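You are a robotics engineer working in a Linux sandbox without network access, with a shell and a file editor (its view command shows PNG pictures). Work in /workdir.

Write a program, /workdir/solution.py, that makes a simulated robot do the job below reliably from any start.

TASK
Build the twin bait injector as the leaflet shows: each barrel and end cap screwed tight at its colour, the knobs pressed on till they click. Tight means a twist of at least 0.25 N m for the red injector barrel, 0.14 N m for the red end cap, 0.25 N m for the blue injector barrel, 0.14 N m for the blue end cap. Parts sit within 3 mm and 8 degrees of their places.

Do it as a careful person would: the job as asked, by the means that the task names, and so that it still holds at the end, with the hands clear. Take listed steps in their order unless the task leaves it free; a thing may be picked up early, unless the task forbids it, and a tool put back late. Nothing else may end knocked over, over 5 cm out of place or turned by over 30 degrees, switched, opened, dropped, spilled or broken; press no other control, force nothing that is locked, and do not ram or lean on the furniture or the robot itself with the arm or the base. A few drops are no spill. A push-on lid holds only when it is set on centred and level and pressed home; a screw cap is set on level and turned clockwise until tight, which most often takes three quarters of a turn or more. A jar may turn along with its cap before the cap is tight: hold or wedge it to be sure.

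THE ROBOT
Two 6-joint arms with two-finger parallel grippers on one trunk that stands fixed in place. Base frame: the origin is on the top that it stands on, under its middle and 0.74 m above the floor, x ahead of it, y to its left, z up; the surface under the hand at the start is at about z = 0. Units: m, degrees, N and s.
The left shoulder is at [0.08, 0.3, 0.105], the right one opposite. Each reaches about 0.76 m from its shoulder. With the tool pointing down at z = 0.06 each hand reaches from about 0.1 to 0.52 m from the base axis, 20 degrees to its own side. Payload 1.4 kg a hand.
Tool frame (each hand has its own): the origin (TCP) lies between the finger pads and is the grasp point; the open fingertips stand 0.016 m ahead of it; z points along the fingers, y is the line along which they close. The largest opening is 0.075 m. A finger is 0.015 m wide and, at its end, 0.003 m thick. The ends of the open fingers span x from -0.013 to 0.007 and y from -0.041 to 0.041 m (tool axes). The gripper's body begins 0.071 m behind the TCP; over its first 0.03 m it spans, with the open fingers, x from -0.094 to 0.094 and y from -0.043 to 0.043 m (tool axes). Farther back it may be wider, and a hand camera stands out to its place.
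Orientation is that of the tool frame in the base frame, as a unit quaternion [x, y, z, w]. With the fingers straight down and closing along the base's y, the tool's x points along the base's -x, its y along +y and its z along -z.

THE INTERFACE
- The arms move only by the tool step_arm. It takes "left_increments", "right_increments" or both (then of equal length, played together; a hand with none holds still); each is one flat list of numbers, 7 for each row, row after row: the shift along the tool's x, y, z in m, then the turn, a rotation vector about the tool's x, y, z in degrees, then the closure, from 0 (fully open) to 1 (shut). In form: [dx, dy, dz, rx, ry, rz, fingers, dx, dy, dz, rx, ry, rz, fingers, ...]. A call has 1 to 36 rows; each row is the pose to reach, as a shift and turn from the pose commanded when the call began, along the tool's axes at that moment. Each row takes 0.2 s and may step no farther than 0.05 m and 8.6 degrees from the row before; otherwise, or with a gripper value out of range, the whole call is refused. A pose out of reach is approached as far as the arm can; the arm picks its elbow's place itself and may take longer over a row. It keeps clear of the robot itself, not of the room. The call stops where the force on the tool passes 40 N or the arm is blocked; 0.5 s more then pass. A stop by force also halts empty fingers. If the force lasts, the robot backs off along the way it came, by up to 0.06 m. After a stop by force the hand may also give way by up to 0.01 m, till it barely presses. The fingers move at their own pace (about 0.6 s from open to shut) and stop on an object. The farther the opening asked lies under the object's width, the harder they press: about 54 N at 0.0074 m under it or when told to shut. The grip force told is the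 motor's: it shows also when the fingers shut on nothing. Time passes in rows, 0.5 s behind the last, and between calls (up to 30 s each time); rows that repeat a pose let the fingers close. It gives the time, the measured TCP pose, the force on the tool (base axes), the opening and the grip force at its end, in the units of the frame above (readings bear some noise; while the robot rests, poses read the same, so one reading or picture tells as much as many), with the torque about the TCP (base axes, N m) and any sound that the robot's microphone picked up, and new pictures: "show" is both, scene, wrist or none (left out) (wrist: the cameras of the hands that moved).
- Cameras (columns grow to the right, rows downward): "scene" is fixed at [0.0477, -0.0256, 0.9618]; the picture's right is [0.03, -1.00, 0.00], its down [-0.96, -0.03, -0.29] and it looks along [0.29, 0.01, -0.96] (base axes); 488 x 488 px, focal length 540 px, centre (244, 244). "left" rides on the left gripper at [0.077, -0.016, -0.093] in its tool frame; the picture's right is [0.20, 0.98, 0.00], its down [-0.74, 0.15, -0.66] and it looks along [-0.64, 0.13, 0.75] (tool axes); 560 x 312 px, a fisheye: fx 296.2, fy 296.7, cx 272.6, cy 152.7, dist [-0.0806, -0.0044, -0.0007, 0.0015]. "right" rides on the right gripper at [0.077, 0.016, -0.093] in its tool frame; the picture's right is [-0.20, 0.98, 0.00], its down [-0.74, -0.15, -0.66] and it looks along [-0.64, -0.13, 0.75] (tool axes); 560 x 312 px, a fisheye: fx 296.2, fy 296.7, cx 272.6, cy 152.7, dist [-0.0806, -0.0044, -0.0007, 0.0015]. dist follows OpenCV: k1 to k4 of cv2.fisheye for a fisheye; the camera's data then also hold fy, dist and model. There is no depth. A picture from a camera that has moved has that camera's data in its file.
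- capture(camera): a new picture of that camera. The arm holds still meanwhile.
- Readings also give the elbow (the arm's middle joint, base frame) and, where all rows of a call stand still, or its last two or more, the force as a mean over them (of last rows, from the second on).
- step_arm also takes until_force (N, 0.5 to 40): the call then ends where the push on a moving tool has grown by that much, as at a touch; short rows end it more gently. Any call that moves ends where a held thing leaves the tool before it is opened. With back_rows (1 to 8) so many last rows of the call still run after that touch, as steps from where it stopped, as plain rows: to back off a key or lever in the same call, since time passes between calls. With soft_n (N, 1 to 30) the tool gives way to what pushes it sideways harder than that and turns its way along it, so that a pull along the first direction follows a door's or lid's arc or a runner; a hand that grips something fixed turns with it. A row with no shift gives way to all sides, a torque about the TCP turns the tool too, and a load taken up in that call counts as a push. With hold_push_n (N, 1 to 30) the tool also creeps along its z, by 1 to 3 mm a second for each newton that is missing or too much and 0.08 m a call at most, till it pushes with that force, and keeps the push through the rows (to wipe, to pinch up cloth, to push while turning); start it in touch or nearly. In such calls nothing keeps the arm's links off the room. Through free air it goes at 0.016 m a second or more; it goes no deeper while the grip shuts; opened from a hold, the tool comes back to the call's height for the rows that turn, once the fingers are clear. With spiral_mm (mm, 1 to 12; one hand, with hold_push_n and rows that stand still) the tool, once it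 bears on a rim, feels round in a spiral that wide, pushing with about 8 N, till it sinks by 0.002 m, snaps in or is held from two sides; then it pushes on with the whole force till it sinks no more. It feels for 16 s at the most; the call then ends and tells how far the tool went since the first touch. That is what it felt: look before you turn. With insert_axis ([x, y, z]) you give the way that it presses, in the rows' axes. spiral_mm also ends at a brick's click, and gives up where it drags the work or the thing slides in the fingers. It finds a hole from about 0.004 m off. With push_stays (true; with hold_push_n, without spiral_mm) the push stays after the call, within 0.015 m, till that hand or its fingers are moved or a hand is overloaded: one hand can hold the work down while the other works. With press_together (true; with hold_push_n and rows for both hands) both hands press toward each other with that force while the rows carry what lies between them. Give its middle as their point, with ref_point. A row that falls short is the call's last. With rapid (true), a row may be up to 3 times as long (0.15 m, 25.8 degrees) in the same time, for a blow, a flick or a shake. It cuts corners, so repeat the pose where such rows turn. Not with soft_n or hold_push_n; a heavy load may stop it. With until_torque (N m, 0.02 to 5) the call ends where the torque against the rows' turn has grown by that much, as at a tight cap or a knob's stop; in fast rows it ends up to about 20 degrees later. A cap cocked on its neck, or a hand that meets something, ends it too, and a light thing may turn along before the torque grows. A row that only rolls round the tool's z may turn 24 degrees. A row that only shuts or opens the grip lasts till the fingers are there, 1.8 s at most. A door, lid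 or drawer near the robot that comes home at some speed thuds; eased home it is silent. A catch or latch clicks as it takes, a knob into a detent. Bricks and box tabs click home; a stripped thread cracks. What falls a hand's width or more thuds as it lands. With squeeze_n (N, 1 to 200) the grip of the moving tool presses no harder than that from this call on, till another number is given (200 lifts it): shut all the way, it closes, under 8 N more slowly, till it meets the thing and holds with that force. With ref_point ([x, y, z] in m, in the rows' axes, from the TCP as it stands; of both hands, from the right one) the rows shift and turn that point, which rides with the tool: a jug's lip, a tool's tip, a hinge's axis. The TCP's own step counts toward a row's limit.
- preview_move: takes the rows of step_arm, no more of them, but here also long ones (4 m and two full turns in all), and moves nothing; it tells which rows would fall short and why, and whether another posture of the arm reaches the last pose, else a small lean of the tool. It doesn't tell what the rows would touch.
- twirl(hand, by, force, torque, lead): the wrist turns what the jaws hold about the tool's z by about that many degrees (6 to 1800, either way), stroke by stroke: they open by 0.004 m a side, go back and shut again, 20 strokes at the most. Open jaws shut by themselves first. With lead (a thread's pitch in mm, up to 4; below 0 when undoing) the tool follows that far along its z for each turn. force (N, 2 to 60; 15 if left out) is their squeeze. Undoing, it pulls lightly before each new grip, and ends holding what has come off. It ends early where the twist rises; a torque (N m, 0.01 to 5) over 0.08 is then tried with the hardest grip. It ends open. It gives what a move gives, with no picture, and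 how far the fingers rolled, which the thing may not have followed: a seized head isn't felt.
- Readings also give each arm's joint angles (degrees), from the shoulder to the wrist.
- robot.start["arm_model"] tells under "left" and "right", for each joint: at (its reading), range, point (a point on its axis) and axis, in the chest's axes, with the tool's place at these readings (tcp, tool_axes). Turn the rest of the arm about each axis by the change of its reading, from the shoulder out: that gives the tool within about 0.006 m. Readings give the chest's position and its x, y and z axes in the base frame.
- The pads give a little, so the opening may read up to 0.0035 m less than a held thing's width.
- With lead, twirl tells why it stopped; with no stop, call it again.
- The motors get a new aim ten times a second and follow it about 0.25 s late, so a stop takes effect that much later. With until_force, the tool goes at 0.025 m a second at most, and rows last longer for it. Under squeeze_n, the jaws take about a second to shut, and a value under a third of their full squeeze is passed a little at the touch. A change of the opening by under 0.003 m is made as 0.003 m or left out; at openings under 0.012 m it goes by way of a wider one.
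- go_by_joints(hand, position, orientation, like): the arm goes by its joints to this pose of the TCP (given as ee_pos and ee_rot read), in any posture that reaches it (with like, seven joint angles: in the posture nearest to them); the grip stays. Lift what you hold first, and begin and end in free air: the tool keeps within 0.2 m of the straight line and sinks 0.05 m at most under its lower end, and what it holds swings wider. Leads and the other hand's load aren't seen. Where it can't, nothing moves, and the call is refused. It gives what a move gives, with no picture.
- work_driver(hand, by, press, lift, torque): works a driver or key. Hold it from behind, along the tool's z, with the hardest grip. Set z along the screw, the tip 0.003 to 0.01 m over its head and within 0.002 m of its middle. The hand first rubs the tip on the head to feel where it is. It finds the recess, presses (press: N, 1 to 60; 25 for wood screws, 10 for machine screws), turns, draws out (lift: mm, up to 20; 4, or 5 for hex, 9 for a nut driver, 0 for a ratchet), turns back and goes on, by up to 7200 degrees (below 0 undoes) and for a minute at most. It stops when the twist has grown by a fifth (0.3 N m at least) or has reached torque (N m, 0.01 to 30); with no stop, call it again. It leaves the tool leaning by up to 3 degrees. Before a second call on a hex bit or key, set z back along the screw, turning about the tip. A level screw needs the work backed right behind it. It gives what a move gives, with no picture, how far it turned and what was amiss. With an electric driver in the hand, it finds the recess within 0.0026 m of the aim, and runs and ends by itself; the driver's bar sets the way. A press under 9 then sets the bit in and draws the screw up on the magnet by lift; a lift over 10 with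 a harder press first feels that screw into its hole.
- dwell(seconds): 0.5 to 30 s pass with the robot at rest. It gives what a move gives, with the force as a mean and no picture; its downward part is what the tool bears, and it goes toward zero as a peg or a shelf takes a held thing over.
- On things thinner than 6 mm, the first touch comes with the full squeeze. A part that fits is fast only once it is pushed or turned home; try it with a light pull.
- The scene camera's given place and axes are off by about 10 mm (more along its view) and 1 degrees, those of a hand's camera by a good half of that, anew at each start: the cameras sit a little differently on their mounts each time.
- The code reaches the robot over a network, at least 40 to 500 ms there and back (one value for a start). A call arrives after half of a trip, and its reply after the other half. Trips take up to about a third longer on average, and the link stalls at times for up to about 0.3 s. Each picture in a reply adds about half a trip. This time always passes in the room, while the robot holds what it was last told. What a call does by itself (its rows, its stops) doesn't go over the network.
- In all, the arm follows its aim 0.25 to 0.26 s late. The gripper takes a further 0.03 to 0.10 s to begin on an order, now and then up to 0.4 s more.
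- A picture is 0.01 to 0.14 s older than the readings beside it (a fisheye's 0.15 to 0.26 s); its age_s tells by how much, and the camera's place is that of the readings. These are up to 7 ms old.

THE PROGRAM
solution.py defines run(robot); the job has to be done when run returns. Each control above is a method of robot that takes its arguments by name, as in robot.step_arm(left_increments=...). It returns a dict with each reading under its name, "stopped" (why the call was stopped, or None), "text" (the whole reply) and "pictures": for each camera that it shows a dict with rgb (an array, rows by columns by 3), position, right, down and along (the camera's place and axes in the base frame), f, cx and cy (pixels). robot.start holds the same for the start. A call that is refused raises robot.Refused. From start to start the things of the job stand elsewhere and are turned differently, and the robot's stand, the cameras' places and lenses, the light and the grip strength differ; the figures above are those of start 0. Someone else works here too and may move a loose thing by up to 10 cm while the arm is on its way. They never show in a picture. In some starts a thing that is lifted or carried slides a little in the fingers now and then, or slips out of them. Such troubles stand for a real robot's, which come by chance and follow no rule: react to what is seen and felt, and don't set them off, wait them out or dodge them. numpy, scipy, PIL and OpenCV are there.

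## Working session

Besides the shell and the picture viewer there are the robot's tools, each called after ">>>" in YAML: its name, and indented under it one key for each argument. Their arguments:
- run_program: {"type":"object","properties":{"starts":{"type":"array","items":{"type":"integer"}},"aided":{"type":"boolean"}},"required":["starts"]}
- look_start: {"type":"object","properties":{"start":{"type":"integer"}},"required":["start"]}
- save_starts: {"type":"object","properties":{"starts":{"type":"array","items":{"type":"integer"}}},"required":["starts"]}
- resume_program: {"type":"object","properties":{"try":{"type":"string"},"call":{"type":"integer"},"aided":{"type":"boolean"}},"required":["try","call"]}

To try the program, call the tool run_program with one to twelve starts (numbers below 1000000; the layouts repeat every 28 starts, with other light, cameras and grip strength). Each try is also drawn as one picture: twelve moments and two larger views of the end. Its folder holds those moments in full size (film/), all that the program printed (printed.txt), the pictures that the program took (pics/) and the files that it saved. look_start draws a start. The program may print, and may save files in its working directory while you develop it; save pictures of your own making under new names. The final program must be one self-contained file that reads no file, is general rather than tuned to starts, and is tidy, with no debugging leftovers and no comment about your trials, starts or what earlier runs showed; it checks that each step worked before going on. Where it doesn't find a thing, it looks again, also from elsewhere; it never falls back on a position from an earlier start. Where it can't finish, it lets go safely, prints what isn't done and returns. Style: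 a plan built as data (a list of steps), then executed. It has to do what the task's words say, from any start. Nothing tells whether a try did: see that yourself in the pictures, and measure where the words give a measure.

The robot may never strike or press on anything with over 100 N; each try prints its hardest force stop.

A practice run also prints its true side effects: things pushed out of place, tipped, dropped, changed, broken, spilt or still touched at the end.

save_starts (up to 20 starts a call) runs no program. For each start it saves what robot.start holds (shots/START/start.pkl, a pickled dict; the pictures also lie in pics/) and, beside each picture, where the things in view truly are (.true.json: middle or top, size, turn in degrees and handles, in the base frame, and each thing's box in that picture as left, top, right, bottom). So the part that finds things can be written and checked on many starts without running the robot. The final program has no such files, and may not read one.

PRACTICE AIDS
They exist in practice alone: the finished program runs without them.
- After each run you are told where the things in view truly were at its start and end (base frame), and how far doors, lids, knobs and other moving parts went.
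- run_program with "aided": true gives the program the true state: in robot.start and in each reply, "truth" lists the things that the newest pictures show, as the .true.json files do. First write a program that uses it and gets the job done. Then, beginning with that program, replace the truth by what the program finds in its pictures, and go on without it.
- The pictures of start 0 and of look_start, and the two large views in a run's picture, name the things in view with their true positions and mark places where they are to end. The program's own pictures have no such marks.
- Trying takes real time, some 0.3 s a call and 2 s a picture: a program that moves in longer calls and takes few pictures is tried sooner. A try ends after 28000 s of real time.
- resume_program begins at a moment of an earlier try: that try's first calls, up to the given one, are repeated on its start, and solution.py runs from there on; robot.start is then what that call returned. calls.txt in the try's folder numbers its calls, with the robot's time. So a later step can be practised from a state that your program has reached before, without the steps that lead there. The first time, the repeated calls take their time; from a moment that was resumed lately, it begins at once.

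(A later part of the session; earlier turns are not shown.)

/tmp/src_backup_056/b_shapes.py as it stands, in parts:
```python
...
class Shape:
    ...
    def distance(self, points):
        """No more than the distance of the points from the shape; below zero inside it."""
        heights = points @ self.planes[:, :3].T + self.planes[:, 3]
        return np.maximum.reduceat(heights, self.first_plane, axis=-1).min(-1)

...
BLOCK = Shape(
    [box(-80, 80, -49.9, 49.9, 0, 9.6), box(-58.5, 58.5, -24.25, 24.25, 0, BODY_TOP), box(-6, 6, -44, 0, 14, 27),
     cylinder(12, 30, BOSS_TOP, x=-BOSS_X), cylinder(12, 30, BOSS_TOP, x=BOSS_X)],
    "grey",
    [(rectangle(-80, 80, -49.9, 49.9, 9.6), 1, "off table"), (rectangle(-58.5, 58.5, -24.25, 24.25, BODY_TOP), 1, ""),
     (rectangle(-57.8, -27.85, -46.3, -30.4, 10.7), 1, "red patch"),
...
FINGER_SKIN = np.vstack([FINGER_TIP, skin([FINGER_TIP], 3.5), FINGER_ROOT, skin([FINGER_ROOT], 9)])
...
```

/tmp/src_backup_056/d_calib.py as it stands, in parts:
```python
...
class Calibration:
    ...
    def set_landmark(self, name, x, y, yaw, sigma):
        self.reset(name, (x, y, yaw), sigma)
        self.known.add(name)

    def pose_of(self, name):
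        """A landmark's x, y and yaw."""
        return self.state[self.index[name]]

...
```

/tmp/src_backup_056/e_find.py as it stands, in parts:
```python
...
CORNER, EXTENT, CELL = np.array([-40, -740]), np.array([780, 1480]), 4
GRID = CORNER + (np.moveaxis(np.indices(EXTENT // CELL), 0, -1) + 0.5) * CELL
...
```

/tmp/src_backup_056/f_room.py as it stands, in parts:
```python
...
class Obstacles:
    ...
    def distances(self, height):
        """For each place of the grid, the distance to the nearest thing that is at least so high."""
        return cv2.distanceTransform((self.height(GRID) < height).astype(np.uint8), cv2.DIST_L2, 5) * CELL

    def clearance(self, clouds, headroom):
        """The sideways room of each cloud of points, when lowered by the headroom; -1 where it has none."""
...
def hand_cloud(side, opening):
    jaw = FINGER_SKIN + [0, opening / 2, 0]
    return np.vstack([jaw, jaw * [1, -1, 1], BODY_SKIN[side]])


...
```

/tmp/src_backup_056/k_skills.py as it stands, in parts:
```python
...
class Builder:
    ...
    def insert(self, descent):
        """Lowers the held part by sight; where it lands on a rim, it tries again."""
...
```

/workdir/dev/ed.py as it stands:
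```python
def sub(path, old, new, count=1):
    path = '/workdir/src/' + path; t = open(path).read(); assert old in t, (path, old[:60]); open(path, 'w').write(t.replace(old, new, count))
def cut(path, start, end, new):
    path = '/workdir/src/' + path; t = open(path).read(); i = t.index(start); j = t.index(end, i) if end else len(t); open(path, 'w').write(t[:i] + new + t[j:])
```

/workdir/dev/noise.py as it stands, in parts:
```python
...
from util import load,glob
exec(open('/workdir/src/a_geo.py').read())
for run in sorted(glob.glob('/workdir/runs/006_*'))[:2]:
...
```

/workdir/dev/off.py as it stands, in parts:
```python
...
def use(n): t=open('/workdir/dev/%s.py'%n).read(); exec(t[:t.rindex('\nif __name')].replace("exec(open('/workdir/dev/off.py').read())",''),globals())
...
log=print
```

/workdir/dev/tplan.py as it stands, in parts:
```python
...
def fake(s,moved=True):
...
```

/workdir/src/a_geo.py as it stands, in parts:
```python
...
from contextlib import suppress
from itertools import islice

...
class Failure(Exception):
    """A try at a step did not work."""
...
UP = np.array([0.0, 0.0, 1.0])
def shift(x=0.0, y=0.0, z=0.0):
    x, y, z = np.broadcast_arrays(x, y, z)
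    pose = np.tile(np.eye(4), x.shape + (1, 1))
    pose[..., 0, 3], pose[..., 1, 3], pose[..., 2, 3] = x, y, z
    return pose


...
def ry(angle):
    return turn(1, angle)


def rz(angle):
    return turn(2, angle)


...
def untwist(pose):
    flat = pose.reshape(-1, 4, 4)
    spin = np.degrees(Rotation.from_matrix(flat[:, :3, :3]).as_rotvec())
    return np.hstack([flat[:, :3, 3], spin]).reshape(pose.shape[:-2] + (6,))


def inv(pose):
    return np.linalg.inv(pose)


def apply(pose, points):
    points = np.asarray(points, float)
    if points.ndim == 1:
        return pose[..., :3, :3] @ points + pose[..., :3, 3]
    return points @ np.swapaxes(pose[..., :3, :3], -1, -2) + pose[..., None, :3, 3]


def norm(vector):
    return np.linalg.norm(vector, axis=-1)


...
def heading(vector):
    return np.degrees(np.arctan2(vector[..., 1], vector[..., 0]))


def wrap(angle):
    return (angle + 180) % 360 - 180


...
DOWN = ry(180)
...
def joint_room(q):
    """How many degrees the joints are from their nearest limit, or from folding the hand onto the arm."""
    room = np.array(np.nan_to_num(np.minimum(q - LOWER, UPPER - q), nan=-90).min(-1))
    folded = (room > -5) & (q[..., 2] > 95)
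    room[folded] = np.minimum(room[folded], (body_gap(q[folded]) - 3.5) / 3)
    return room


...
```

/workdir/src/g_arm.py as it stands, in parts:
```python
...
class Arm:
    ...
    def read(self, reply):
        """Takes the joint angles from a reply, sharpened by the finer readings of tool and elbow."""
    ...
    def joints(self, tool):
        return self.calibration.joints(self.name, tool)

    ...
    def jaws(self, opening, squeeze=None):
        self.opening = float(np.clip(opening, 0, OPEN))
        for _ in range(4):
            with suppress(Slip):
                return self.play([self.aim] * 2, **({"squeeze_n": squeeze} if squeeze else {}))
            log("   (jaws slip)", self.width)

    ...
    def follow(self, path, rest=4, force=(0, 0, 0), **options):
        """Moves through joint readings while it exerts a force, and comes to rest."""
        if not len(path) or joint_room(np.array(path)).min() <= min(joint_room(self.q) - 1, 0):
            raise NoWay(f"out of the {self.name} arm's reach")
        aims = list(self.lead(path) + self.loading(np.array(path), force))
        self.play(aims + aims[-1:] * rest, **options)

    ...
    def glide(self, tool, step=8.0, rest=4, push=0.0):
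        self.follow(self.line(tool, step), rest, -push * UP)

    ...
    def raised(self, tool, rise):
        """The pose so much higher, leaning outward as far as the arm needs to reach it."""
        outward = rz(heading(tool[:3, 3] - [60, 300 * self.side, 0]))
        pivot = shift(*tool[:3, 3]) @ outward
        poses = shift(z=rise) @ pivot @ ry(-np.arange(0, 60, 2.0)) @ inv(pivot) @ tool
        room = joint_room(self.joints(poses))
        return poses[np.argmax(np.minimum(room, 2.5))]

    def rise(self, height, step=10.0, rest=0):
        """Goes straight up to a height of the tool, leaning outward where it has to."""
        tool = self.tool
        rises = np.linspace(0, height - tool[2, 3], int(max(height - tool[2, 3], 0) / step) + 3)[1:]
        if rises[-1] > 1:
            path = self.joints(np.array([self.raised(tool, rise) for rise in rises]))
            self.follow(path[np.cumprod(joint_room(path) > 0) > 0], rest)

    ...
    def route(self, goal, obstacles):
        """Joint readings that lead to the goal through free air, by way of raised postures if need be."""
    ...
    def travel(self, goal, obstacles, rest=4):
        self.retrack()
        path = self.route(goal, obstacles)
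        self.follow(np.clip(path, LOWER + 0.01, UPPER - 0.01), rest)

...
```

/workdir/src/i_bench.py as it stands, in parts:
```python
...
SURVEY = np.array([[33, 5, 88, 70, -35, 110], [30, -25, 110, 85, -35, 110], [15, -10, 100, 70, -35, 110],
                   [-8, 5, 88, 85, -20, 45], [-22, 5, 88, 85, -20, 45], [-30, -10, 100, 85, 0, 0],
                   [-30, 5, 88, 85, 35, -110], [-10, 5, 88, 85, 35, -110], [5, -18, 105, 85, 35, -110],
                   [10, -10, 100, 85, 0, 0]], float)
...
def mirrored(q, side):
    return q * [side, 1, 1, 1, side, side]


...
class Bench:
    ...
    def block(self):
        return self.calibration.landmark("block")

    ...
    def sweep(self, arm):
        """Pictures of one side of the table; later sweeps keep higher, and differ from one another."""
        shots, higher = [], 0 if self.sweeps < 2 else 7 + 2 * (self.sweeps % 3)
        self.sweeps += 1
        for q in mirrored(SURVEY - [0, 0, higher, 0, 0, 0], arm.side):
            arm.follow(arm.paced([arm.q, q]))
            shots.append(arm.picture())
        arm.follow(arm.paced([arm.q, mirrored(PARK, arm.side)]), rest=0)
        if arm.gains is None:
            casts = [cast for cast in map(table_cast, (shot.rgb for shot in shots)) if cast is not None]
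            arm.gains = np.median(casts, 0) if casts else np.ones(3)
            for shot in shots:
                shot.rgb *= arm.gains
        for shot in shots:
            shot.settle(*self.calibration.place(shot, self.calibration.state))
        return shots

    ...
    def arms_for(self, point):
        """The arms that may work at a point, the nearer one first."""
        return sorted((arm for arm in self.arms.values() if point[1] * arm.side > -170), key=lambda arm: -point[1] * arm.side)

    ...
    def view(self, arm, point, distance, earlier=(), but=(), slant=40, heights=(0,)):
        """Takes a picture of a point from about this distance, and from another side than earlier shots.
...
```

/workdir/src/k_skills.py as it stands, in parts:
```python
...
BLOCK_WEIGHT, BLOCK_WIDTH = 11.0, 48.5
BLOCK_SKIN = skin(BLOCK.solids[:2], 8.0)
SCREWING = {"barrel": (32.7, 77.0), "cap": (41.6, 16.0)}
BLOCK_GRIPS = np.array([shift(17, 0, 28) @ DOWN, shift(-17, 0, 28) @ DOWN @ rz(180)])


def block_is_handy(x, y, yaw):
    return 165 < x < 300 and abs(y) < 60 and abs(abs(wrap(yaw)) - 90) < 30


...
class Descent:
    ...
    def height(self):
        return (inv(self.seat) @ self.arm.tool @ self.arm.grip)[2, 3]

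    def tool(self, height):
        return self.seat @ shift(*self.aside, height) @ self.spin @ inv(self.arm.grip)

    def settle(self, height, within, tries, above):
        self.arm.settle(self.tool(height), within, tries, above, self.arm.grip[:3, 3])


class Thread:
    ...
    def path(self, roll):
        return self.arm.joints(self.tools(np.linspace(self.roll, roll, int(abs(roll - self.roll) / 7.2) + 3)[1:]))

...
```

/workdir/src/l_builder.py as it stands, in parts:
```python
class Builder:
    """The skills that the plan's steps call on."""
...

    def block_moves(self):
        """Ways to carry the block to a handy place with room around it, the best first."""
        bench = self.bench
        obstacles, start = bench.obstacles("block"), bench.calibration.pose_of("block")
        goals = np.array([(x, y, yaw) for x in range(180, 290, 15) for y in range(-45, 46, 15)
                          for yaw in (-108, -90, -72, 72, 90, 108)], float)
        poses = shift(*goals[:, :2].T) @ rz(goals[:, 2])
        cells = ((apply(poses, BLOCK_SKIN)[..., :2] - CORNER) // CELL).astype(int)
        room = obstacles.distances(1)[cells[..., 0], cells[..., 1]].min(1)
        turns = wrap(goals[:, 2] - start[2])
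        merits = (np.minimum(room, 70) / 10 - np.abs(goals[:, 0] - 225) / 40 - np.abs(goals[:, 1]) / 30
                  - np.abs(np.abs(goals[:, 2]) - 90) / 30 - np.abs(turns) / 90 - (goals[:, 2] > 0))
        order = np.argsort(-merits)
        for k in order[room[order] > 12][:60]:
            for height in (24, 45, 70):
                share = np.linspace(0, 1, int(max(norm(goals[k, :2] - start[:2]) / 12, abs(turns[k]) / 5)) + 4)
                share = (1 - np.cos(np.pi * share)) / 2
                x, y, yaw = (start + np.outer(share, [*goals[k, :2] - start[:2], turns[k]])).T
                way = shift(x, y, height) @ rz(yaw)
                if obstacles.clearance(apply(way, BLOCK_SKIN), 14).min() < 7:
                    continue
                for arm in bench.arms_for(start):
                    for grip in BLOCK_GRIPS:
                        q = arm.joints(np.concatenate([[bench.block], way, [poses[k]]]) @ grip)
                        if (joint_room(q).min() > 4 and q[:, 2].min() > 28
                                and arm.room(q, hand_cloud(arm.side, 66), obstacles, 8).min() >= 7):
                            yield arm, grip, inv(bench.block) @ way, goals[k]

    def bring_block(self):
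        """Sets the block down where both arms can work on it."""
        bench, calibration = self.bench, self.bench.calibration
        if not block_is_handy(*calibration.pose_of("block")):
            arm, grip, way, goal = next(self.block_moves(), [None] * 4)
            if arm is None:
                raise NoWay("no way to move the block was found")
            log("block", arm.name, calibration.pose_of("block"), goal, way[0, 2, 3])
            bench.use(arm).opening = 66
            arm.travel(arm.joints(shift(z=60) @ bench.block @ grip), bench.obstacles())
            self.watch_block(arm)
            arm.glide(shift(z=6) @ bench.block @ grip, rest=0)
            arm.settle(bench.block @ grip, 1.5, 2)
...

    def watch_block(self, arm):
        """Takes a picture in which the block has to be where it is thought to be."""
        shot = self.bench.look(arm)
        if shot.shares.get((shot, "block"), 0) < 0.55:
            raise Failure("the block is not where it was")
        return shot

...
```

```bash
cd /workdir; python3 - <<'E'
import sys; sys.path.insert(0,'dev')
from ed import *
sub('i_bench.py','''LEANS = ''','''HIGH_SURVEY = np.array([[0, 5, 90, 80, 40, -80], [-8, 5, 88, 85, 45, -90], [-15, -25, 115, 85, 40, -110], [-45, -30, 115, 80, 30, -110],
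                        [-25, -25, 98, 70, 0, 0], [-10, -15, 110, 55, -40, 90], [10, -30, 115, 80, -30, 110],
                        [10, -15, 110, 75, -40, 100], [20, 0, 95, 75, -50, 60]], float)
LEANS = ''')
sub('i_bench.py','''        shots, higher = [], 0 if self.sweeps < 2 else 7 + 2 * (self.sweeps % 3)
        self.sweeps += 1
        for q in mirrored(SURVEY - [0, 0, higher, 0, 0, 0], arm.side):''','''        shots, building = [], any(part.handled for part in self.parts.values())
        postures = HIGH_SURVEY if building or self.sweeps % 4 > 1 else SURVEY
        swing = (0, 4, -4)[self.sweeps // 2 % 3]
        self.sweeps += 1
        for q in mirrored(postures + [swing, 0, 0, 0, 0, 0], arm.side):''')
sub('f_room.py','''        return cv2.distanceTransform((self.height(GRID) < height).astype(np.uint8), cv2.DIST_L2, 5) * CELL''','''        free = (self.height(GRID) < height).astype(np.uint8)
        return np.minimum(cv2.distanceTransform(free, cv2.DIST_L2, 5), 1000) * CELL''')
sub('k_skills.py','''BLOCK_GRIPS = np.array([shift(17, 0, 28) @ DOWN, shift(-17, 0, 28) @ DOWN @ rz(180)])''','''BLOCK_GRIPS = np.array([rz(end) @ shift(along + abs(tilt) / 8, 0, 28 + abs(tilt) / 6) @ DOWN @ rz(spin) @ ry(tilt)
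                        for tilt in (0, 18, -18) for along, spin in ((17, 0), (23, 180)) for end in (0, 180)])''')
E
cat > dev/t1.py <<'E'
exec(open('/workdir/dev/off.py').read())
for g in BLOCK_GRIPS[::2]:
    c=apply(g,hand_cloud(1,49)); f=c[:2*len(FINGER_SKIN)]; low=f[f[:,2]<29]; print(untwist(g), c[:,2].min().round(1), low[:,0].min().round(1), low[:,0].max().round(1), BLOCK.distance(apply(g,hand_cloud(1,66))).min().round(1))
E
python3 dev/t1.py; cat src/j_grips.py
```

```text
[ 17.   0.  28.   0. 180.   0.] 12.1 10.4 36.6 2.5
[ 23.   0.  28. 180.   0.   0.] 12.1 3.4 29.6 -0.3
[  19.25    0.     31.     -0.   -162.     -0.  ] 14.7 8.2 43.5 2.2
[  25.25    0.     31.   -177.78   -0.    -28.16] 14.7 1.0 36.3 -0.5
[ 19.25   0.    31.     0.   162.     0.  ] 13.9 13.3 33.3 4.3
[ 25.25   0.    31.   177.78   0.   -28.16] 13.9 11.2 31.2 3.9


# ---------------------------------------------------------------- choosing grips

PAD = ConvexHull([(-5.2, 15.5), (6.5, 15.8), (6.7, -60), (-70, -60)]).equations
PAD_POINTS = [(0.5, 6), (0.5, 11), (-4, 9), (3, 12)]
RING_WALL, RING_ASIDE = 6.6, 14.7
HAND_CORNERS = {side: np.vstack([solid[ConvexHull(solid).vertices][::1 if len(solid) < 30 else 6] for solid in gripper_body(side)])
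                for side in (1, -1)}


class Handling:
    """How parts of a kind are gripped and fitted.

    Bands are the (radius, from, to) of the stretches that the fingers can press on. The part is
    clear of everything at `entry` above its seat, passes its tight fits at the `gates`, where it has
    `play` to each side, and is let go at `drop`, held with the tool at most `tilt` off its axis.
    Until it is screwed or pressed home, it rests `proud` of its seat.
    """

    def __init__(self, bands, squeeze, entry, gates, play, tilt, drop=0.0, proud=0.0, slack=0, step=2.0):
        self.bands, self.squeeze, self.entry, self.gates, self.play = bands, squeeze, entry, gates, play
        self.tilt, self.drop, self.proud, self.slack, self.step = tilt, drop, proud, slack, step


HANDLING = {
    "insert": Handling([(8.9, 11, 19), (4.9, 1, 11)], 15, entry=11, gates=[11], play=1.2, tilt=45, drop=3, slack=5),
    "ring": Handling([], 200, entry=25, gates=[], play=0.8, tilt=0, drop=25),
    "barrel": Handling([(19.2, 29.6, 41.7), (16.35, 0, 29.6), (16.35, 41.7, 85)], 30, entry=19, gates=[11], play=1.2, tilt=0,
                       drop=3, proud=4.6, step=6.0),
    "brace": Handling([(22, 0, 8)], 25, entry=43, gates=[43], play=0.7, tilt=20),
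    "rod": Handling([(12.5, 0, 12), (5.9, 12, 92)], 25, entry=65.5, gates=[65.5], play=0.6, tilt=40, step=8.0),
    "cap": Handling([(20.8, 0.4, 16)], 20, entry=55, gates=[26, 10], play=1.0, tilt=30, drop=4.4, proud=4.4, slack=20),
    "link": Handling([(9.9, 0, 8)], 25, entry=18, gates=[18], play=0.7, tilt=30),
    "knob": Handling([(12, 5, 17)], 30, entry=10, gates=[10], play=0.6, tilt=35, drop=3, slack=12)}


def inside_pad(points):
    """How far points in the tool's frame lie within the outline of a finger."""
    return -np.max(points[..., [0, 2]] @ PAD[:, :2].T + PAD[:, 2], -1)


def wall_grips(on_peg):
    """A ring stays round only if it is taken by its wall.

    On its peg there is next to no wall for the inner finger, so the outer one leans down to meet it.
    """
    lean, depths = (15, [1.8]) if on_peg else (0, [1.0, 2.0, 3.0])
    side, depth = (grid.ravel() for grid in np.meshgrid([-1, 1], depths))
    tools = shift(0.5, side * RING_ASIDE, 4 - depth) @ DOWN @ rx(side * lean) @ shift(z=-15.7)
    return inv(tools), np.full(len(side), RING_WALL), 0.0 * side, 1.5 + depth / 2


def grip_options(kind):
    """The sound ways to hold a part: its poses in the tool's frame, the widths, the tilts and the merits."""
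    handling, options = HANDLING[kind.name], []
    tilts = np.arange(-50, 51, 5) if kind.symmetric else np.arange(-175, 181, 5)
    longest = min(max(high - low for _, low, high in handling.bands), 22)
    for radius, low, high in handling.bands:
        heights = np.arange(low + 0.25, high, 0.5)
        wider = [[x * np.sqrt(r * r - radius * radius), 0, z] for r, z0, z1 in handling.bands if r > radius
                 for x in np.linspace(-1, 1, 7) for z in (z0, z1)]
        for x, z in PAD_POINTS:
            for height in np.arange(high + 2, low - 2.1, -handling.step):
                grips = shift(x, 0, z) @ ry(180 + tilts) @ shift(z=-height)
                line = apply(grips, heights[:, None] * UP)
                contact = 0.5 * np.sum((inside_pad(line) > 1) & (line[..., 2] > -10), 1)
                sound = contact >= min(4, 0.7 * (high - low))
                if wider:
                    sound &= inside_pad(apply(grips, wider)).max(1) < -2
                merits = (3 * np.minimum(contact / longest, 1) - abs(height - kind.shape.centre[2]) / 60
                          - norm(np.array([x - 0.5, z - 8])) / 8)
                for along in (0,) if kind.round else (0, -15, 15, -30, 30):
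                    options.append((grips[sound] @ shift(along), np.full(sound.sum(), 2 * radius), tilts[sound],
                                    merits[sound] - abs(along) / 15))
    columns = [np.concatenate(column) for column in zip(*options)]
    off_the_palm = apply(columns[0], kind.rim)[..., 2].min(1) > -58
    return [column[off_the_palm] for column in columns]


class Station:
    """A pose in which an arm is to take or leave a part, coming from `rise` above it.

    The part may have any spin that looks the same, and may be left `slack` degrees askew to settle
    by itself. At a seat the camera should be able to watch it from a good angle.
    """

    def __init__(self, arm, kind, pose, obstacles, rise=25, slack=0, watch=False):
        self.arm, self.kind, self.pose, self.obstacles = arm, kind, pose, obstacles
        self.rise, self.slack, self.watch = rise, slack, watch
        spin, askew = np.meshgrid(np.arange(0, 360, 10 if kind.round else 180), np.unique([-slack, 0, slack]))
        self.poses = pose @ rz(spin.ravel()) @ ry(askew.ravel())
        self.poses[:, 2, 3] += apply(pose, kind.rim)[:, 2].min() - apply(self.poses, kind.rim)[..., 2].min(1)
        self.losses = 1.5 * (askew.ravel() != 0)

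    def moved_to(self, pose):
        return Station(self.arm, self.kind, pose, self.obstacles, self.rise, self.slack, self.watch)

    def promise(self, grips, widths):
        """For each grip and each spin of the part, the merit of the arm's posture; minus infinity for none."""
        tools = self.poses @ inv(grips)[:, None]
        merits = np.full(tools.shape[:2], -np.inf)
        grip, spin = np.nonzero(tools[..., 2, 2] < -0.45)
        tips = apply(tools[grip, spin], HAND_CORNERS[self.arm.side])
        free = np.all(tips[..., 2] > self.obstacles.height(tips) + 3, 1)
        grip, spin = grip[free], spin[free]
        for side in (1, -1):
            tips = apply(tools[grip, spin] @ shift(y=side * (widths[grip] / 2 + 1.5)), FINGER_TIP * [1, 0, 1])
            free = np.all(tips[..., 2] > self.obstacles.height(tips) + 1, 1)
            grip, spin = grip[free], spin[free]
        tools = tools[grip, spin]
        q = self.arm.joints(np.stack([tools, shift(z=self.rise) @ tools]))
        room = np.minimum(joint_room(q), q[..., 2] - 28).min(0)
        merit = -np.maximum(12 - room, 0) / 5 - (1 + tools[:, 2, 2]) * 3 - np.abs(q[0, :, 5]) / 200 - self.losses[spin]
        if self.watch:
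            slant = angle_between(apply(tools, MOUNTS[self.arm.name][:3, 3]) - self.pose[:3, 3], UP)
            merit -= np.maximum(np.abs(slant - 45) - 12, 0) / 6
        merits[grip, spin] = np.where(room > 3, merit, -np.inf)
        return merits

    def best(self, grip, width, promise, headroom=1.8):
        """The merit, the part's pose and the jaws' opening of the best way to be here with this grip."""
        best = (-np.inf, None, None)
        spins = np.argsort(-promise)[:np.sum(np.isfinite(promise))]
        for gap, loss in ((4, 0.0),) if self.kind.name == "ring" else ((8, 0.0), (5, 0.6), (3, 2.0)):
            spins = spins[promise[spins] - loss > best[0]]
            if len(spins):
                q, opening = self.arm.joints(self.poses[spins] @ inv(grip)), min(width + 2 * gap, OPEN)
                room = self.arm.room(q, hand_cloud(self.arm.side, opening), self.obstacles, headroom)
                merits = promise[spins] - loss - np.interp(room, [0, 1, 2, 4, 7, 11], [1e3, 5, 2.5, 1, 0.3, 0])
                if merits.max() > max(best[0], -100):
                    best = merits.max(), self.poses[spins[merits.argmax()]], opening
        return best


class Transfer:
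    """A way for an arm to carry a part: the grip, where and how far open it is taken, and where it goes."""

    def __init__(self, merit=-np.inf, arm=None, grip=None, width=None, start=None, opening=None, sink=None):
        self.merit, self.arm, self.grip, self.width = merit, arm, grip, width
        self.start, self.opening, self.sink = start, opening, sink


def best_transfer(grips, widths, merits, from_here, source, sink, best):
    """The better of `best` and the best transfer from the source to the sink."""
    kept = merits + from_here.max(1) > best.merit
    grips, widths, merits, from_here = grips[kept], widths[kept], merits[kept], from_here[kept]
    to_there = sink.promise(grips, widths)
    bounds = merits + from_here.max(1) + to_there.max(1)
    for k in np.argsort(-bounds)[:120]:
        if bounds[k] <= best.merit + 0.25:
            break
        taking, start, opening = source.best(grips[k], widths[k], from_here[k])
        if merits[k] + taking + to_there[k].max() > best.merit:
            merit = merits[k] + taking + sink.best(grips[k], widths[k], to_there[k])[0]
            if merit > best.merit:
                best = Transfer(merit, source.arm, grips[k], widths[k], start, opening, sink)
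    return best


def free_spots(arm, obstacles, count):
    """Places on the bare table that have room around them and are handy for the arm."""
    room, away = obstacles.distances(1), GRID - [60, 300 * arm.side]
    merit = np.minimum(room, 75) / 15 - np.abs(norm(away) - 300) / 60 - np.maximum(np.abs(heading(away)) - 45, 0) / 20
    merit[(room < 35) | (GRID[..., 0] < 140) | (obstacles.distances(200) < 130) | (GRID[..., 1] * arm.side < 0)] = -np.inf
    spots = []
    while len(spots) < count and np.isfinite(merit.max()):
        spots.append(GRID[np.unravel_index(merit.argmax(), merit.shape)])
        merit[norm(GRID - spots[-1]) < 90] = -np.inf
    return spots


def resting(kind, spot, way, tilt):
    """The pose of a part just above a spot on the table."""
    pose = shift(*spot) @ rz(way) @ ry(tilt) @ shift(*-kind.shape.centre)
    return shift(z=0.5 - apply(pose, kind.shape.corners)[:, 2].min()) @ pose


def seat_station(arm, part, seat, obstacles):
    handling = HANDLING[part.kind.name]
    return Station(arm, part.kind, shift(z=handling.drop) @ seat, obstacles, handling.entry - handling.drop + 10, watch=True)


def plan_transfer(bench, part):
    """The next move of a part: to its seat if a grip serves for that, else to a better pose on the table.

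    A part that is upside down is first laid on its side; one on its side is stood up.
    """
    kind, obstacles, best = part.kind, bench.obstacles(part), Transfer()
    if kind.name == "ring":
        home = bench.calibration.landmark(f"{part.side} board") @ part.home
        on_peg = norm(part.pose[:3, 3] - home[:3, 3]) < 4 and part.pose[2, 2] > 0.99
        if on_peg:
            part.pose = shift(*part.pose[:2, 3], home[2, 3])
    grips, widths, tilts, merits = wall_grips(on_peg) if kind.name == "ring" else grip_options(kind)
    sources = [Station(arm, kind, part.pose, obstacles) for arm in bench.arms_for(part.centre)]
    sources = [(source, source.promise(grips, widths) - 1.5 * rank) for rank, source in enumerate(sources)]
    fitting = np.where(np.abs(tilts) <= HANDLING[kind.name].tilt, merits - np.abs(tilts) / 25, -np.inf)
    for source, from_here in sources:
        sink = seat_station(source.arm, part, bench.block @ part.seat, obstacles)
        best = best_transfer(grips, widths, fitting, from_here, source, sink, best)
    for tilt, loss in ((0, 5), (90, 12))[:1 if kind.symmetric else 2]:
        ways = range(0, 360, 45) if tilt else (0,) if kind.round else (0, 60, 120)
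        for source, from_here in sources if best.merit < 2 - loss else ():
            for pose in (resting(kind, spot, way, tilt) for spot in free_spots(source.arm, obstacles, 3) for way in ways):
                sink = Station(source.arm, kind, pose, obstacles, slack=15 if tilt else HANDLING[kind.name].slack)
                steep = np.abs(np.abs(tilts) - 50) < 6
                onward = np.max(Station(source.arm, kind, pose, obstacles).promise(grips[steep], widths[steep])) + 1 if tilt else 0
                best = best_transfer(grips, widths, merits + onward - loss, from_here, source, sink, best)
    if best.arm is None:
        raise NoWay(f"no grip was found for the {part.name}")
    return best
```

```bash
cd /workdir; python3 - <<'E'
import sys; sys.path.insert(0,'dev')
from ed import *
cut('k_skills.py','BLOCK_GRIPS = ','\n\ndef block_is_handy','''BLOCK_GRIPS = np.array([rz(end) @ shift(along, 0, 28 + abs(tilt) / 6) @ DOWN @ rz(spin) @ ry(tilt)
                        for along, spin, tilt in ((17, 0, 0), (17, 0, 18), (20, 0, -18), (23, 180, 18)) for end in (0, 180)])
''')
cut('l_builder.py','    def block_moves(self):','    def watch_block','''    def block_moves(self):
        """Ways to carry the block to a handy place with room around it, or else nearer to one; the best first."""
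        bench = self.bench
        obstacles, start = bench.obstacles("block"), bench.calibration.pose_of("block")
        handy = [(x, y, yaw) for x in range(180, 290, 15) for y in range(-45, 46, 15) for yaw in (-108, -90, -72, 72, 90, 108)]
        nearer = [start + (x, y, yaw) for x in (-110, -80, -50) for y in (-40, 0, 40) for yaw in (-30, 0, 30)]
        for goals in np.array(handy, float), np.array(nearer):
            poses = shift(*goals[:, :2].T) @ rz(goals[:, 2])
            cells = ((apply(poses, BLOCK_SKIN)[..., :2] - CORNER) // CELL).astype(int)
            room = obstacles.distances(1)[cells[..., 0], cells[..., 1]].min(1)
            turns = wrap(goals[:, 2] - start[2])
            merits = (np.minimum(room, 70) / 10 - np.abs(goals[:, 0] - 225) / 40 - np.abs(goals[:, 1]) / 30
                      - np.abs(np.abs(wrap(goals[:, 2])) - 90) / 30 - np.abs(turns) / 90 - (wrap(goals[:, 2]) > 0))
            order = np.argsort(-merits)
            for k in order[room[order] > 12][:60]:
                for height in (24, 45, 70):
                    share = np.linspace(0, 1, int(max(norm(goals[k, :2] - start[:2]) / 12, abs(turns[k]) / 5)) + 4)
                    x, y, yaw = (start + np.outer((1 - np.cos(np.pi * share)) / 2, [*goals[k, :2] - start[:2], turns[k]])).T
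                    way = shift(x, y, height) @ rz(yaw)
                    if obstacles.clearance(apply(way, BLOCK_SKIN), 14).min() < 7:
                        continue
                    for grip, arm in product(BLOCK_GRIPS, bench.arms_for(start)):
                        q = arm.joints(np.concatenate([[bench.block], way, [poses[k]]]) @ grip)
                        if (joint_room(q).min() > 5 and q[:, 2].min() > 35
                                and arm.room(q, hand_cloud(arm.side, 66), obstacles, 8).min() >= 7):
                            yield arm, grip, way

    def move_block(self, arm, grip, way):
        bench, calibration = self.bench, self.bench.calibration
        way = inv(bench.block) @ way
        bench.use(arm).opening = 66
        arm.travel(arm.joints(arm.raised(bench.block @ grip, 60)), bench.obstacles())
        self.watch_block(arm)
        arm.glide(shift(z=6) @ bench.block @ grip, rest=0)
        arm.settle(bench.block @ grip, 1.5, 2)
        arm.jaws(0, 200)
        if abs(arm.width - BLOCK_WIDTH) > 5:
            raise Failure("the block was not gripped")
        tools, held = bench.block @ way @ grip, inv(arm.tool) @ bench.block
        lift = shift(z=np.linspace(-way[0, 2, 3], 0, 8))
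        carried = np.concatenate([lift @ tools[0], tools, lift[::-1] @ tools[-1], np.repeat(lift[:1] @ tools[-1], 4, 0)])
        bearing = np.interp(np.arange(len(carried)), [-1, 3, len(carried) - 6, len(carried) - 1], [0, 1, 1, 0])
        try:
            arm.follow(arm.joints(carried), force=BLOCK_WEIGHT * np.outer(bearing, UP))
        except Failure:
            arm.glide(shift(z=grip[2, 3] - arm.tool[2, 3]) @ arm.tool, step=5)
            raise
        finally:
            pose = arm.tool @ held
            calibration.set_landmark("block", *pose[:2, 3], heading(pose[:3, 0]), (5, 5, 3))
        log("  set down", calibration.pose_of("block"))
        arm.jaws(66)
        arm.rise(90)
        bench.view(arm, apply(bench.block, BLOCK.centre), 220, but=["block"])
        self.watch_block(arm)

    def bring_block(self):
        """Sets the block down where both arms can work on it."""
        for _ in range(3):
            if block_is_handy(*self.bench.calibration.pose_of("block")):
                return
            move = next(self.block_moves(), None)
            if move is None:
                break
            log("block", move[0].name, untwist(move[1]), self.bench.calibration.pose_of("block"), untwist(move[2][-1]))
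            self.move_block(*move)
        raise Failure("the block could not be brought to a handy place")

''')
sub('a_geo.py','from itertools import islice','from itertools import islice, product')
E
cat > dev/tblock.py <<'E'
exec(open('/workdir/dev/off.py').read())
use('tplan')
rng=np.random.default_rng(1)
for s in range(27):
  for rep in range(3):
    b=fake(s,False)
    if b is None: continue
    B=Builder.__new__(Builder); B.bench=b; p=b.calibration.pose_of('block'); t0=time.time()
    if rep: p=p+rng.normal(size=3)*[12,12,8]; b.calibration.set_landmark('block',*p,(1,1,1))
    o='%d %s'%(s,p.round()); n=0
    while not block_is_handy(*b.calibration.pose_of('block')) and n<3:
        m=next(B.block_moves(),None); n+=1
        if m is None: o+=' NONE'; break
        a,g,way=m; k=[np.allclose(g,G) for G in BLOCK_GRIPS].index(True); a.opening=66
        try: a.route(a.joints(a.raised(b.block@g,60)),b.obstacles())
        except NoWay as e: o+=' NOWAY '+str(e)
        b.calibration.set_landmark('block',*way[-1,:2,3],heading(way[-1,:3,0]),(1,1,1)); o+=' | %s g%d h%d %s'%(a.name[0],k,way[0,2,3],b.calibration.pose_of('block').round())
    if not rep or n>1 or 'NO' in o: print(o,round(time.time()-t0,1))
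E
python3 dev/tblock.py 2>&1 | tail -50
```

```text
0 [ 305.   53. -131.] | l g0 h24 [210.   0. -90.] 0.3
1 [330.  43. -82.] | l g0 h24 [225.  45. -90.] 0.3
2 [ 319. -122.   10.] | r g0 h24 [225. -45.  90.] 0.7
3 [ 407.   41. -171.] | r g5 h24 [225.   0. -90.] 0.3
4 [ 336. -161.  -97.] | r g1 h24 [225. -45. -90.] 0.2
5 [390. 124. -84.] | l g0 h45 [225.  45. -90.] 0.3
6 [405.  52. 142.] | l g5 h24 [225.  45.  90.] 0.5
7 [ 375.   -1. -172.] | r g5 h24 [225.   0. -90.] 0.3
8 [368.  70. -19.] | l g0 h24 [225.  30. -90.] 0.2
9 [416. -12.  91.] | r g4 h24 [225.   0.  90.] 0.2
10 [387.  15. 149.] | r g1 h24 [225. -30. -90.] 0.2
11 [ 294.   10. -134.] | l g0 h24 [225.   0. -90.] 0.2
12 [290.  18.  92.] 0.0
13 [ 286. -114.  160.] | r g1 h45 [ 180.  -45. -108.] 0.2
14 [ 367.  -57. -148.] | l g0 h24 [ 180.  -45. -108.] 0.2
15 [ 387. -193.   90.] | r g0 h24 [180.   0. 108.] 0.3
16 [ 372.  -13. -176.] | r g1 h24 [195.   0. -72.] 0.2
17 [ 383. -102.   38.] | r g0 h24 [180. -30.  90.] 0.4
18 [280. -79. 138.] | r g1 h24 [225.   0. -90.] 0.2
19 [355.  70. -33.] | l g0 h45 [ 180.   45. -108.] 0.2
20 [312. -47.  14.] | l g0 h24 [225.   0. -90.] 0.2
22 [424.  38. 111.] | l g5 h24 [225.  30.  90.] 0.3
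23 [310. -66. 162.] | r g1 h24 [225. -45. -90.] 0.3
24 [ 288.   44. -152.] | l g0 h24 [225.  30. -90.] 0.3
25 [301.  21. 134.] | r g0 h24 [210.  15. 108.] 0.3
26 [364.  13. -27.] | l g0 h24 [225.  30. -90.] 0.3
```

```bash
cd /workdir; cat dev/crop.py; grep -n "inspect" runs/057_start4/log.txt | head -8; python3 dev/crop.py 057_start4 109,111,200,202 355 138 20 40 5; cat src/h_parts.py | sed -n 95,190p
```

```text
# crop.py run n1,n2,.. x y z [half] [zoom]: crops of these shots about a base-frame point
exec(open('/workdir/dev/off.py').read())
ns=[int(v) for v in sys.argv[2].split(',')]; cal,S,D=load(sys.argv[1],lambda n:n in ns); P=np.array(sys.argv[3:6],float); h=int(sys.argv[6]) if len(sys.argv)>6 else 55; z=float(sys.argv[7]) if len(sys.argv)>7 else 3; ims=[]
for s in S:
    if s.n in ns:
        im=np.pad(np.clip(s.rgb,0,255).astype(np.uint8),((h,h),(h,h),(0,0))); c=np.clip(s.pixels(P).astype(int),0,[559,311])
        im=np.ascontiguousarray(cv2.resize(im[c[1]:c[1]+2*h,c[0]:c[0]+2*h],None,fx=z,fy=z,interpolation=cv2.INTER_CUBIC)); cv2.putText(im,'%d %s'%(s.n,s.name[0]),(5,18),0,.6,(255,255,0),2); ims.append(im)
k=min(len(ims),4); ims+=[ims[0]*0]*(-len(ims)%k)
cv2.imwrite('/workdir/v/a.png',np.vstack([np.hstack(ims[i:i+k]) for i in range(0,len(ims),k)])[...,::-1])
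16: 111   256   35 inspect insert at red 2 0.17 0.16 [347.69 136.08  35.52] 148.52 68.71
21: 202   465   66 inspect insert at red 2 0.24 0.16 [345.55 139.04  35.63] 149.92 0.58
24: 249   568   76 inspect insert at red 2 0.22 0.19 [342.88 142.05  35.47] 141.17 -23.67
27: 296   674   88 inspect insert at red 2 0.24 0.23 [342.29 142.05  35.54] 139.15 -12.32
30: 343   778   99 inspect insert at red 2 0.2 0.19 [349.98 141.34  11.75] 2.36 -160.13
33: 390   885  112 inspect insert at red 2 0.18 0.16 [349.6  141.02  12.01] 2.61 153.38
38: 440   990  118 inspect insert at red 2 0.22 0.2 [349.55 141.53  11.99] 2.54 169.18
41: 487  1091  125 inspect insert at red 2 0.15 0.15 [341.75 141.19  34.29] 114.7 23.6
    """The evidence, from -1 to 1, that the part's ends are not the other way round."""
    if kind.name == "barrel":
        return np.clip(sum(collar_votes(kind, pose, shots)), -1, 1)
    holes = {"knob": (-1, 5.6), "cap": (1, 12)}
    return np.clip(sum(hole_votes(kind, pose, shots, *holes[kind.name])), -1, 1) if kind.name in holes else 0.0


def gap_below(kind, poses, ground):
    points = apply(poses, kind.rim)
    return np.min(points[..., 2] - ground.height(points), -1)


def guess_poses(kind, place, shots, ground):
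    """Resting poses near a place in which the part covers its colour best, the likeliest first."""
    random, centre, size = np.random.default_rng(0), kind.shape.centre, kind.shape.radius
    if kind.round:
        turns = [ry(0), ry(180)] * 2 + [rz(yaw + tilt) @ ry(tilt) for yaw in range(0, 360, 60) for tilt in (50, 80, 100)]
    else:
        turns = [rz(yaw) @ rx(roll) for roll in (0, 0, 90) for yaw in range(0, 180, 20)]
    poses = shift(*place) @ np.array(turns)
    poses[:, 2, 3] -= gap_below(kind, poses @ shift(*-centre), ground)
    for scale in np.geomspace(1, 0.08, 14):
        steps = random.normal(size=(len(poses), 9, 6)) * scale * [*[3 + size / 5] * 3, *[12 if kind.round else 4] * 2, 12]
        steps[:, 0], steps[:, 1:5, 3:], steps[:2, :, 3:] = 0, 0, 0
        tries = poses[:, None] @ twist(steps)
        tries[:, 3:7, 2, 3] -= gap_below(kind, tries[:, 3:7] @ shift(*-centre), ground)
        scores = coverage(kind, tries @ shift(*-centre), shots)
        scores -= 0.01 * np.maximum(np.abs(gap_below(kind, tries @ shift(*-centre), ground)) - 1.5, 0)
        poses, best = tries[np.arange(len(tries)), scores.argmax(1)], scores.max(1)
    return [(best[k], poses[k] @ shift(*-centre)) for k in np.argsort(-best)]


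def identify(kind, place, shots, others, ground, known=()):
    """The poses that a part near a place may have, each with its merit, the best first."""
    guesses, starts, axis = guess_poses(kind, place, shots, ground), [], 2 if kind.round else 0
    for score, pose in sorted(guesses, key=lambda guess: abs(guess[1][2, 2]) < 0.9999):
        if score > guesses[0][0] - 0.06 and all(abs(pose[:3, axis] @ other[:3, axis]) < 0.92 for other in starts):
            starts.append(pose)
    fits = [fit_pose(kind.shape, pose, shots, others, (3, 3, 3, 15, 15, 15), (5, 4, 3, 2, 1.5)) for pose in [*known, *starts]]
    if not kind.symmetric:
        fits += [fit_pose(kind.shape, kind.flipped(pose), shots, others, (3, 3, 3, 12, 12, 12), (4, 3, 2, 1.5))
                 for pose, _ in sorted(fits, key=lambda fit: -fit[1])[:5]]
    merits = [share * (1.05 - 0.55 * kind.matt) + kind.matt * (coverage(kind, pose, shots) - 0.5 - spill(kind, pose, shots) / 4)
              - 0.01 * max(abs(gap_below(kind, pose, ground)) - 2, 0) + 0.08 * right_way_up(kind, pose, shots)
              - 0.05 * ramp(np.abs(angle_between(pose[:3, 2], UP) - kind.rests).min(), 4, 12) for pose, share in fits]
    return [(merits[k], kind.tidy(fits[k][0])) for k in np.argsort(merits)[::-1]]


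def seek_part(kind, shots, others, ground, allowed):
    """The best fit of a part at the places that have most of its colour."""
    blur = kind.shape.radius / 2.5 / CELL
    tint = allowed * np.max([cv2.GaussianBlur(floor_map(shots, kind.shape.colour, z), (0, 0), blur) for z in (10, 22, 33)], 0)
    best, least = (0.0, None), max(0.4 * tint.max(), 0.08)
    for _ in range(4):
        if tint.max() < least or best[0] > 0.6:
            break
        place = np.append(GRID[np.unravel_index(tint.argmax(), tint.shape)], 18)
        tint[norm(GRID - place[:2]) < kind.shape.radius + 8] = 0
        showing = shots_of(place, shots, 4)
        if showing:
            best = max(best, identify(kind, place, showing, others, ground)[0], key=lambda fit: fit[0])
    return best


class Part:
    """One part of the injector: where it lies, its seat in the block's frame, and the parts that it goes onto."""

    def __init__(self, name, kind, side, seat, home=None, guides=()):
        self.name, self.kind, self.side, self.seat, self.home = name, KINDS[kind], side, seat, home
        self.guides = guides
        self.pose = self.fitted = None
        self.handled = False

    @property
    def centre(self):
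        return apply(self.pose, self.kind.shape.centre)


def parts_list():
    parts = []
    for colour, side in (("red", "left"), ("blue", "right")):
        x, inner = -BOSS_X * SIDES[side], 38 * SIDES[side]
        parts += [Part(f"{colour} barrel", f"{colour} barrel", side, shift(x, 0, 37.6)),
                  Part(f"{colour} cap", f"{colour} cap", side, shift(x, 0, 113.4), guides=[f"rod at {colour}"]),
                  Part(f"ring at {colour}", "ring", side, shift(x, 0, BODY_TOP), shift(-inner, -35, 21)),
                  Part(f"rod at {colour}", "rod", side, shift(x, 0, 57.2), shift(inner, 88, BOARD_TOP), [f"{colour} barrel"])]
    parts += [Part("brace", "brace", "left", shift(z=79.8), shift(0, -92, 20), ["red barrel", "blue barrel"]),
              Part("link", "link", "right", shift(z=149.2), shift(0, -92, 20), ["rod at red", "rod at blue"])]
    for colour, side in (("red", "left"), ("blue", "right")):
        x = -BOSS_X * SIDES[side]
        parts += [Part(f"insert at {colour}", "insert", side, shift(x, 0, 37.8)),
                  Part(f"knob at {colour}", "knob", side, shift(x, 0, 157.2), guides=[f"rod at {colour}"])]
    return {part.name: part for part in parts}
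```

```bash
cd /workdir; python3 dev/crop.py 057_start4 109,111,200,202 349 141 20 30 6; sed -n 1,94p src/h_parts.py
```

```text
# ---------------------------------------------------------------- the parts


class Kind:
    """What parts of one sort share: their shape, their tilt when lying, and how far their colour can be trusted."""

    def __init__(self, name, shape, lying=None, round=True, symmetric=False, matt=1.0):
        self.name, self.shape, self.round, self.symmetric, self.matt = name, shape, round, symmetric, matt
        self.rests = np.array([0, 180] + ([lying] if lying else []))
        self.skin = skin(shape.solids, 4.0)
        self.height = shape.corners[:, 2].max()
        core = thinned((shape.points - 0.9 * shape.outward)[norm(shape.one - shape.two) > 0], shape.radius / (3 if round else 7))
        self.core = core[shape.distance(core) > -2]
        self.rim = thinned(shape.corners, 5.0)

    def flipped(self, pose):
        return pose @ shift(z=self.height) @ rx(180)

    def tidy(self, pose):
        """The same pose with a round part's y axis level, and a symmetric part's top up."""
        if self.symmetric and pose[2, 2] < 0:
            pose = self.flipped(pose)
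        if self.round:
            pose = shift(*pose[:3, 3]) @ rz(heading(pose[:3, 2])) @ ry(angle_between(pose[:3, 2], UP))
        return pose

    def levelled(self, pose):
        """The pose made exactly upright or upside down, if it nearly is."""
        if abs(pose[2, 2]) < 0.997:
            return pose
        return about(apply(pose, self.shape.centre), turning(pose[:3, 2], np.sign(pose[2, 2]) * UP)) @ pose

    def motion(self, before, after):
        """The least motion that takes the part from one pose to another that it looks the same in."""
        spin = turning(before[:3, 2], after[:3, 2]) if self.round else after @ inv(before)
        middles = [apply(pose, self.shape.centre) for pose in (before, after)]
        return frame(spin[:3, :3], middles[1]) @ shift(*-middles[0])


KINDS = {
    "insert": Kind("insert", INSERT, 68), "ring": Kind("ring", RING, symmetric=True), "rod": Kind("rod", ROD, 94, matt=0.4),
    "knob": Kind("knob", KNOB, 90), "brace": Kind("brace", BRACE, round=False, symmetric=True),
    "link": Kind("link", LINK, round=False, symmetric=True),
    **{f"{colour} barrel": Kind("barrel", barrel_shape(colour), 94) for colour in ("red", "blue")},
    **{f"{colour} cap": Kind("cap", cap_shape(colour)) for colour in ("red", "blue")}}


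def shots_of(point, shots, most):
    """The shots that show a point best."""
    showing = [shot for shot in shots if sample(shot.mask, shot.pixels(point)[None])[0] > 0.5]
    return sorted(showing, key=lambda shot: norm(shot.camera[:3, 3] - point))[:most]


def coverage(kind, poses, shots):
    """How much of the part, at each of the poses, falls on its colour; what is hidden counts half."""
    points, total = apply(poses, kind.core).astype(np.float32), 0.0
    for shot in shots:
        uv = shot.pixels(points)
        total = total + np.mean(sample(shot.mask, uv) * (sample(shot.layer(kind.shape.colour), uv) - 0.5), -1)
    return 0.5 + total / len(shots)


def spill(kind, pose, shots):
    """How much of the rim just outside the part has its colour too."""
    coloured = area = 0.0
    for shot in shots:
        inside = shot.silhouette([(kind.shape, pose)])
        rim = (cv2.dilate(inside, np.ones((9, 9))) - cv2.dilate(inside, np.ones((3, 3)))) * shot.mask
        coloured, area = coloured + np.sum(rim * shot.layer(kind.shape.colour)), area + rim.sum()
    return coloured / (area + 1)


def hole_votes(kind, pose, shots, end, around):
    """Votes for a small hole in the top (end 1) or the bottom (end -1), and none in the other end."""
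    for height, facing in ((0, -1), (kind.height, 1)):
        for shot in shots:
            if facing * pose[:3, 2] @ unit(shot.camera[:3, 3] - pose[:3, 3]) > 0.35:
                middle, face = (np.median(sample(shot.rgb, shot.pixels(apply(pose, circle(r, height)))), 0) for r in (1.2, around))
                yield end * facing * (2 * ramp(norm(middle - face) / norm(face), 0.15, 0.45) - 1)


def collar_votes(kind, pose, shots):
    """Votes for a barrel's collar being nearer to its bottom than to its top."""
    for shot in shots:
        across = unit(np.cross(UP, apply(inv(pose), shot.camera[:3, 3])))
        for side in (17.9, -17.9):
            uv = shot.pixels(apply(pose, side * across + np.array([[31, 33, 35], [54, 52, 50]])[..., None] * UP))
            lower, upper = sample(shot.layer(kind.shape.colour), uv).mean(1)
            yield (lower - upper) * sample(shot.mask, uv).min()


def right_way_up(kind, pose, shots):
```

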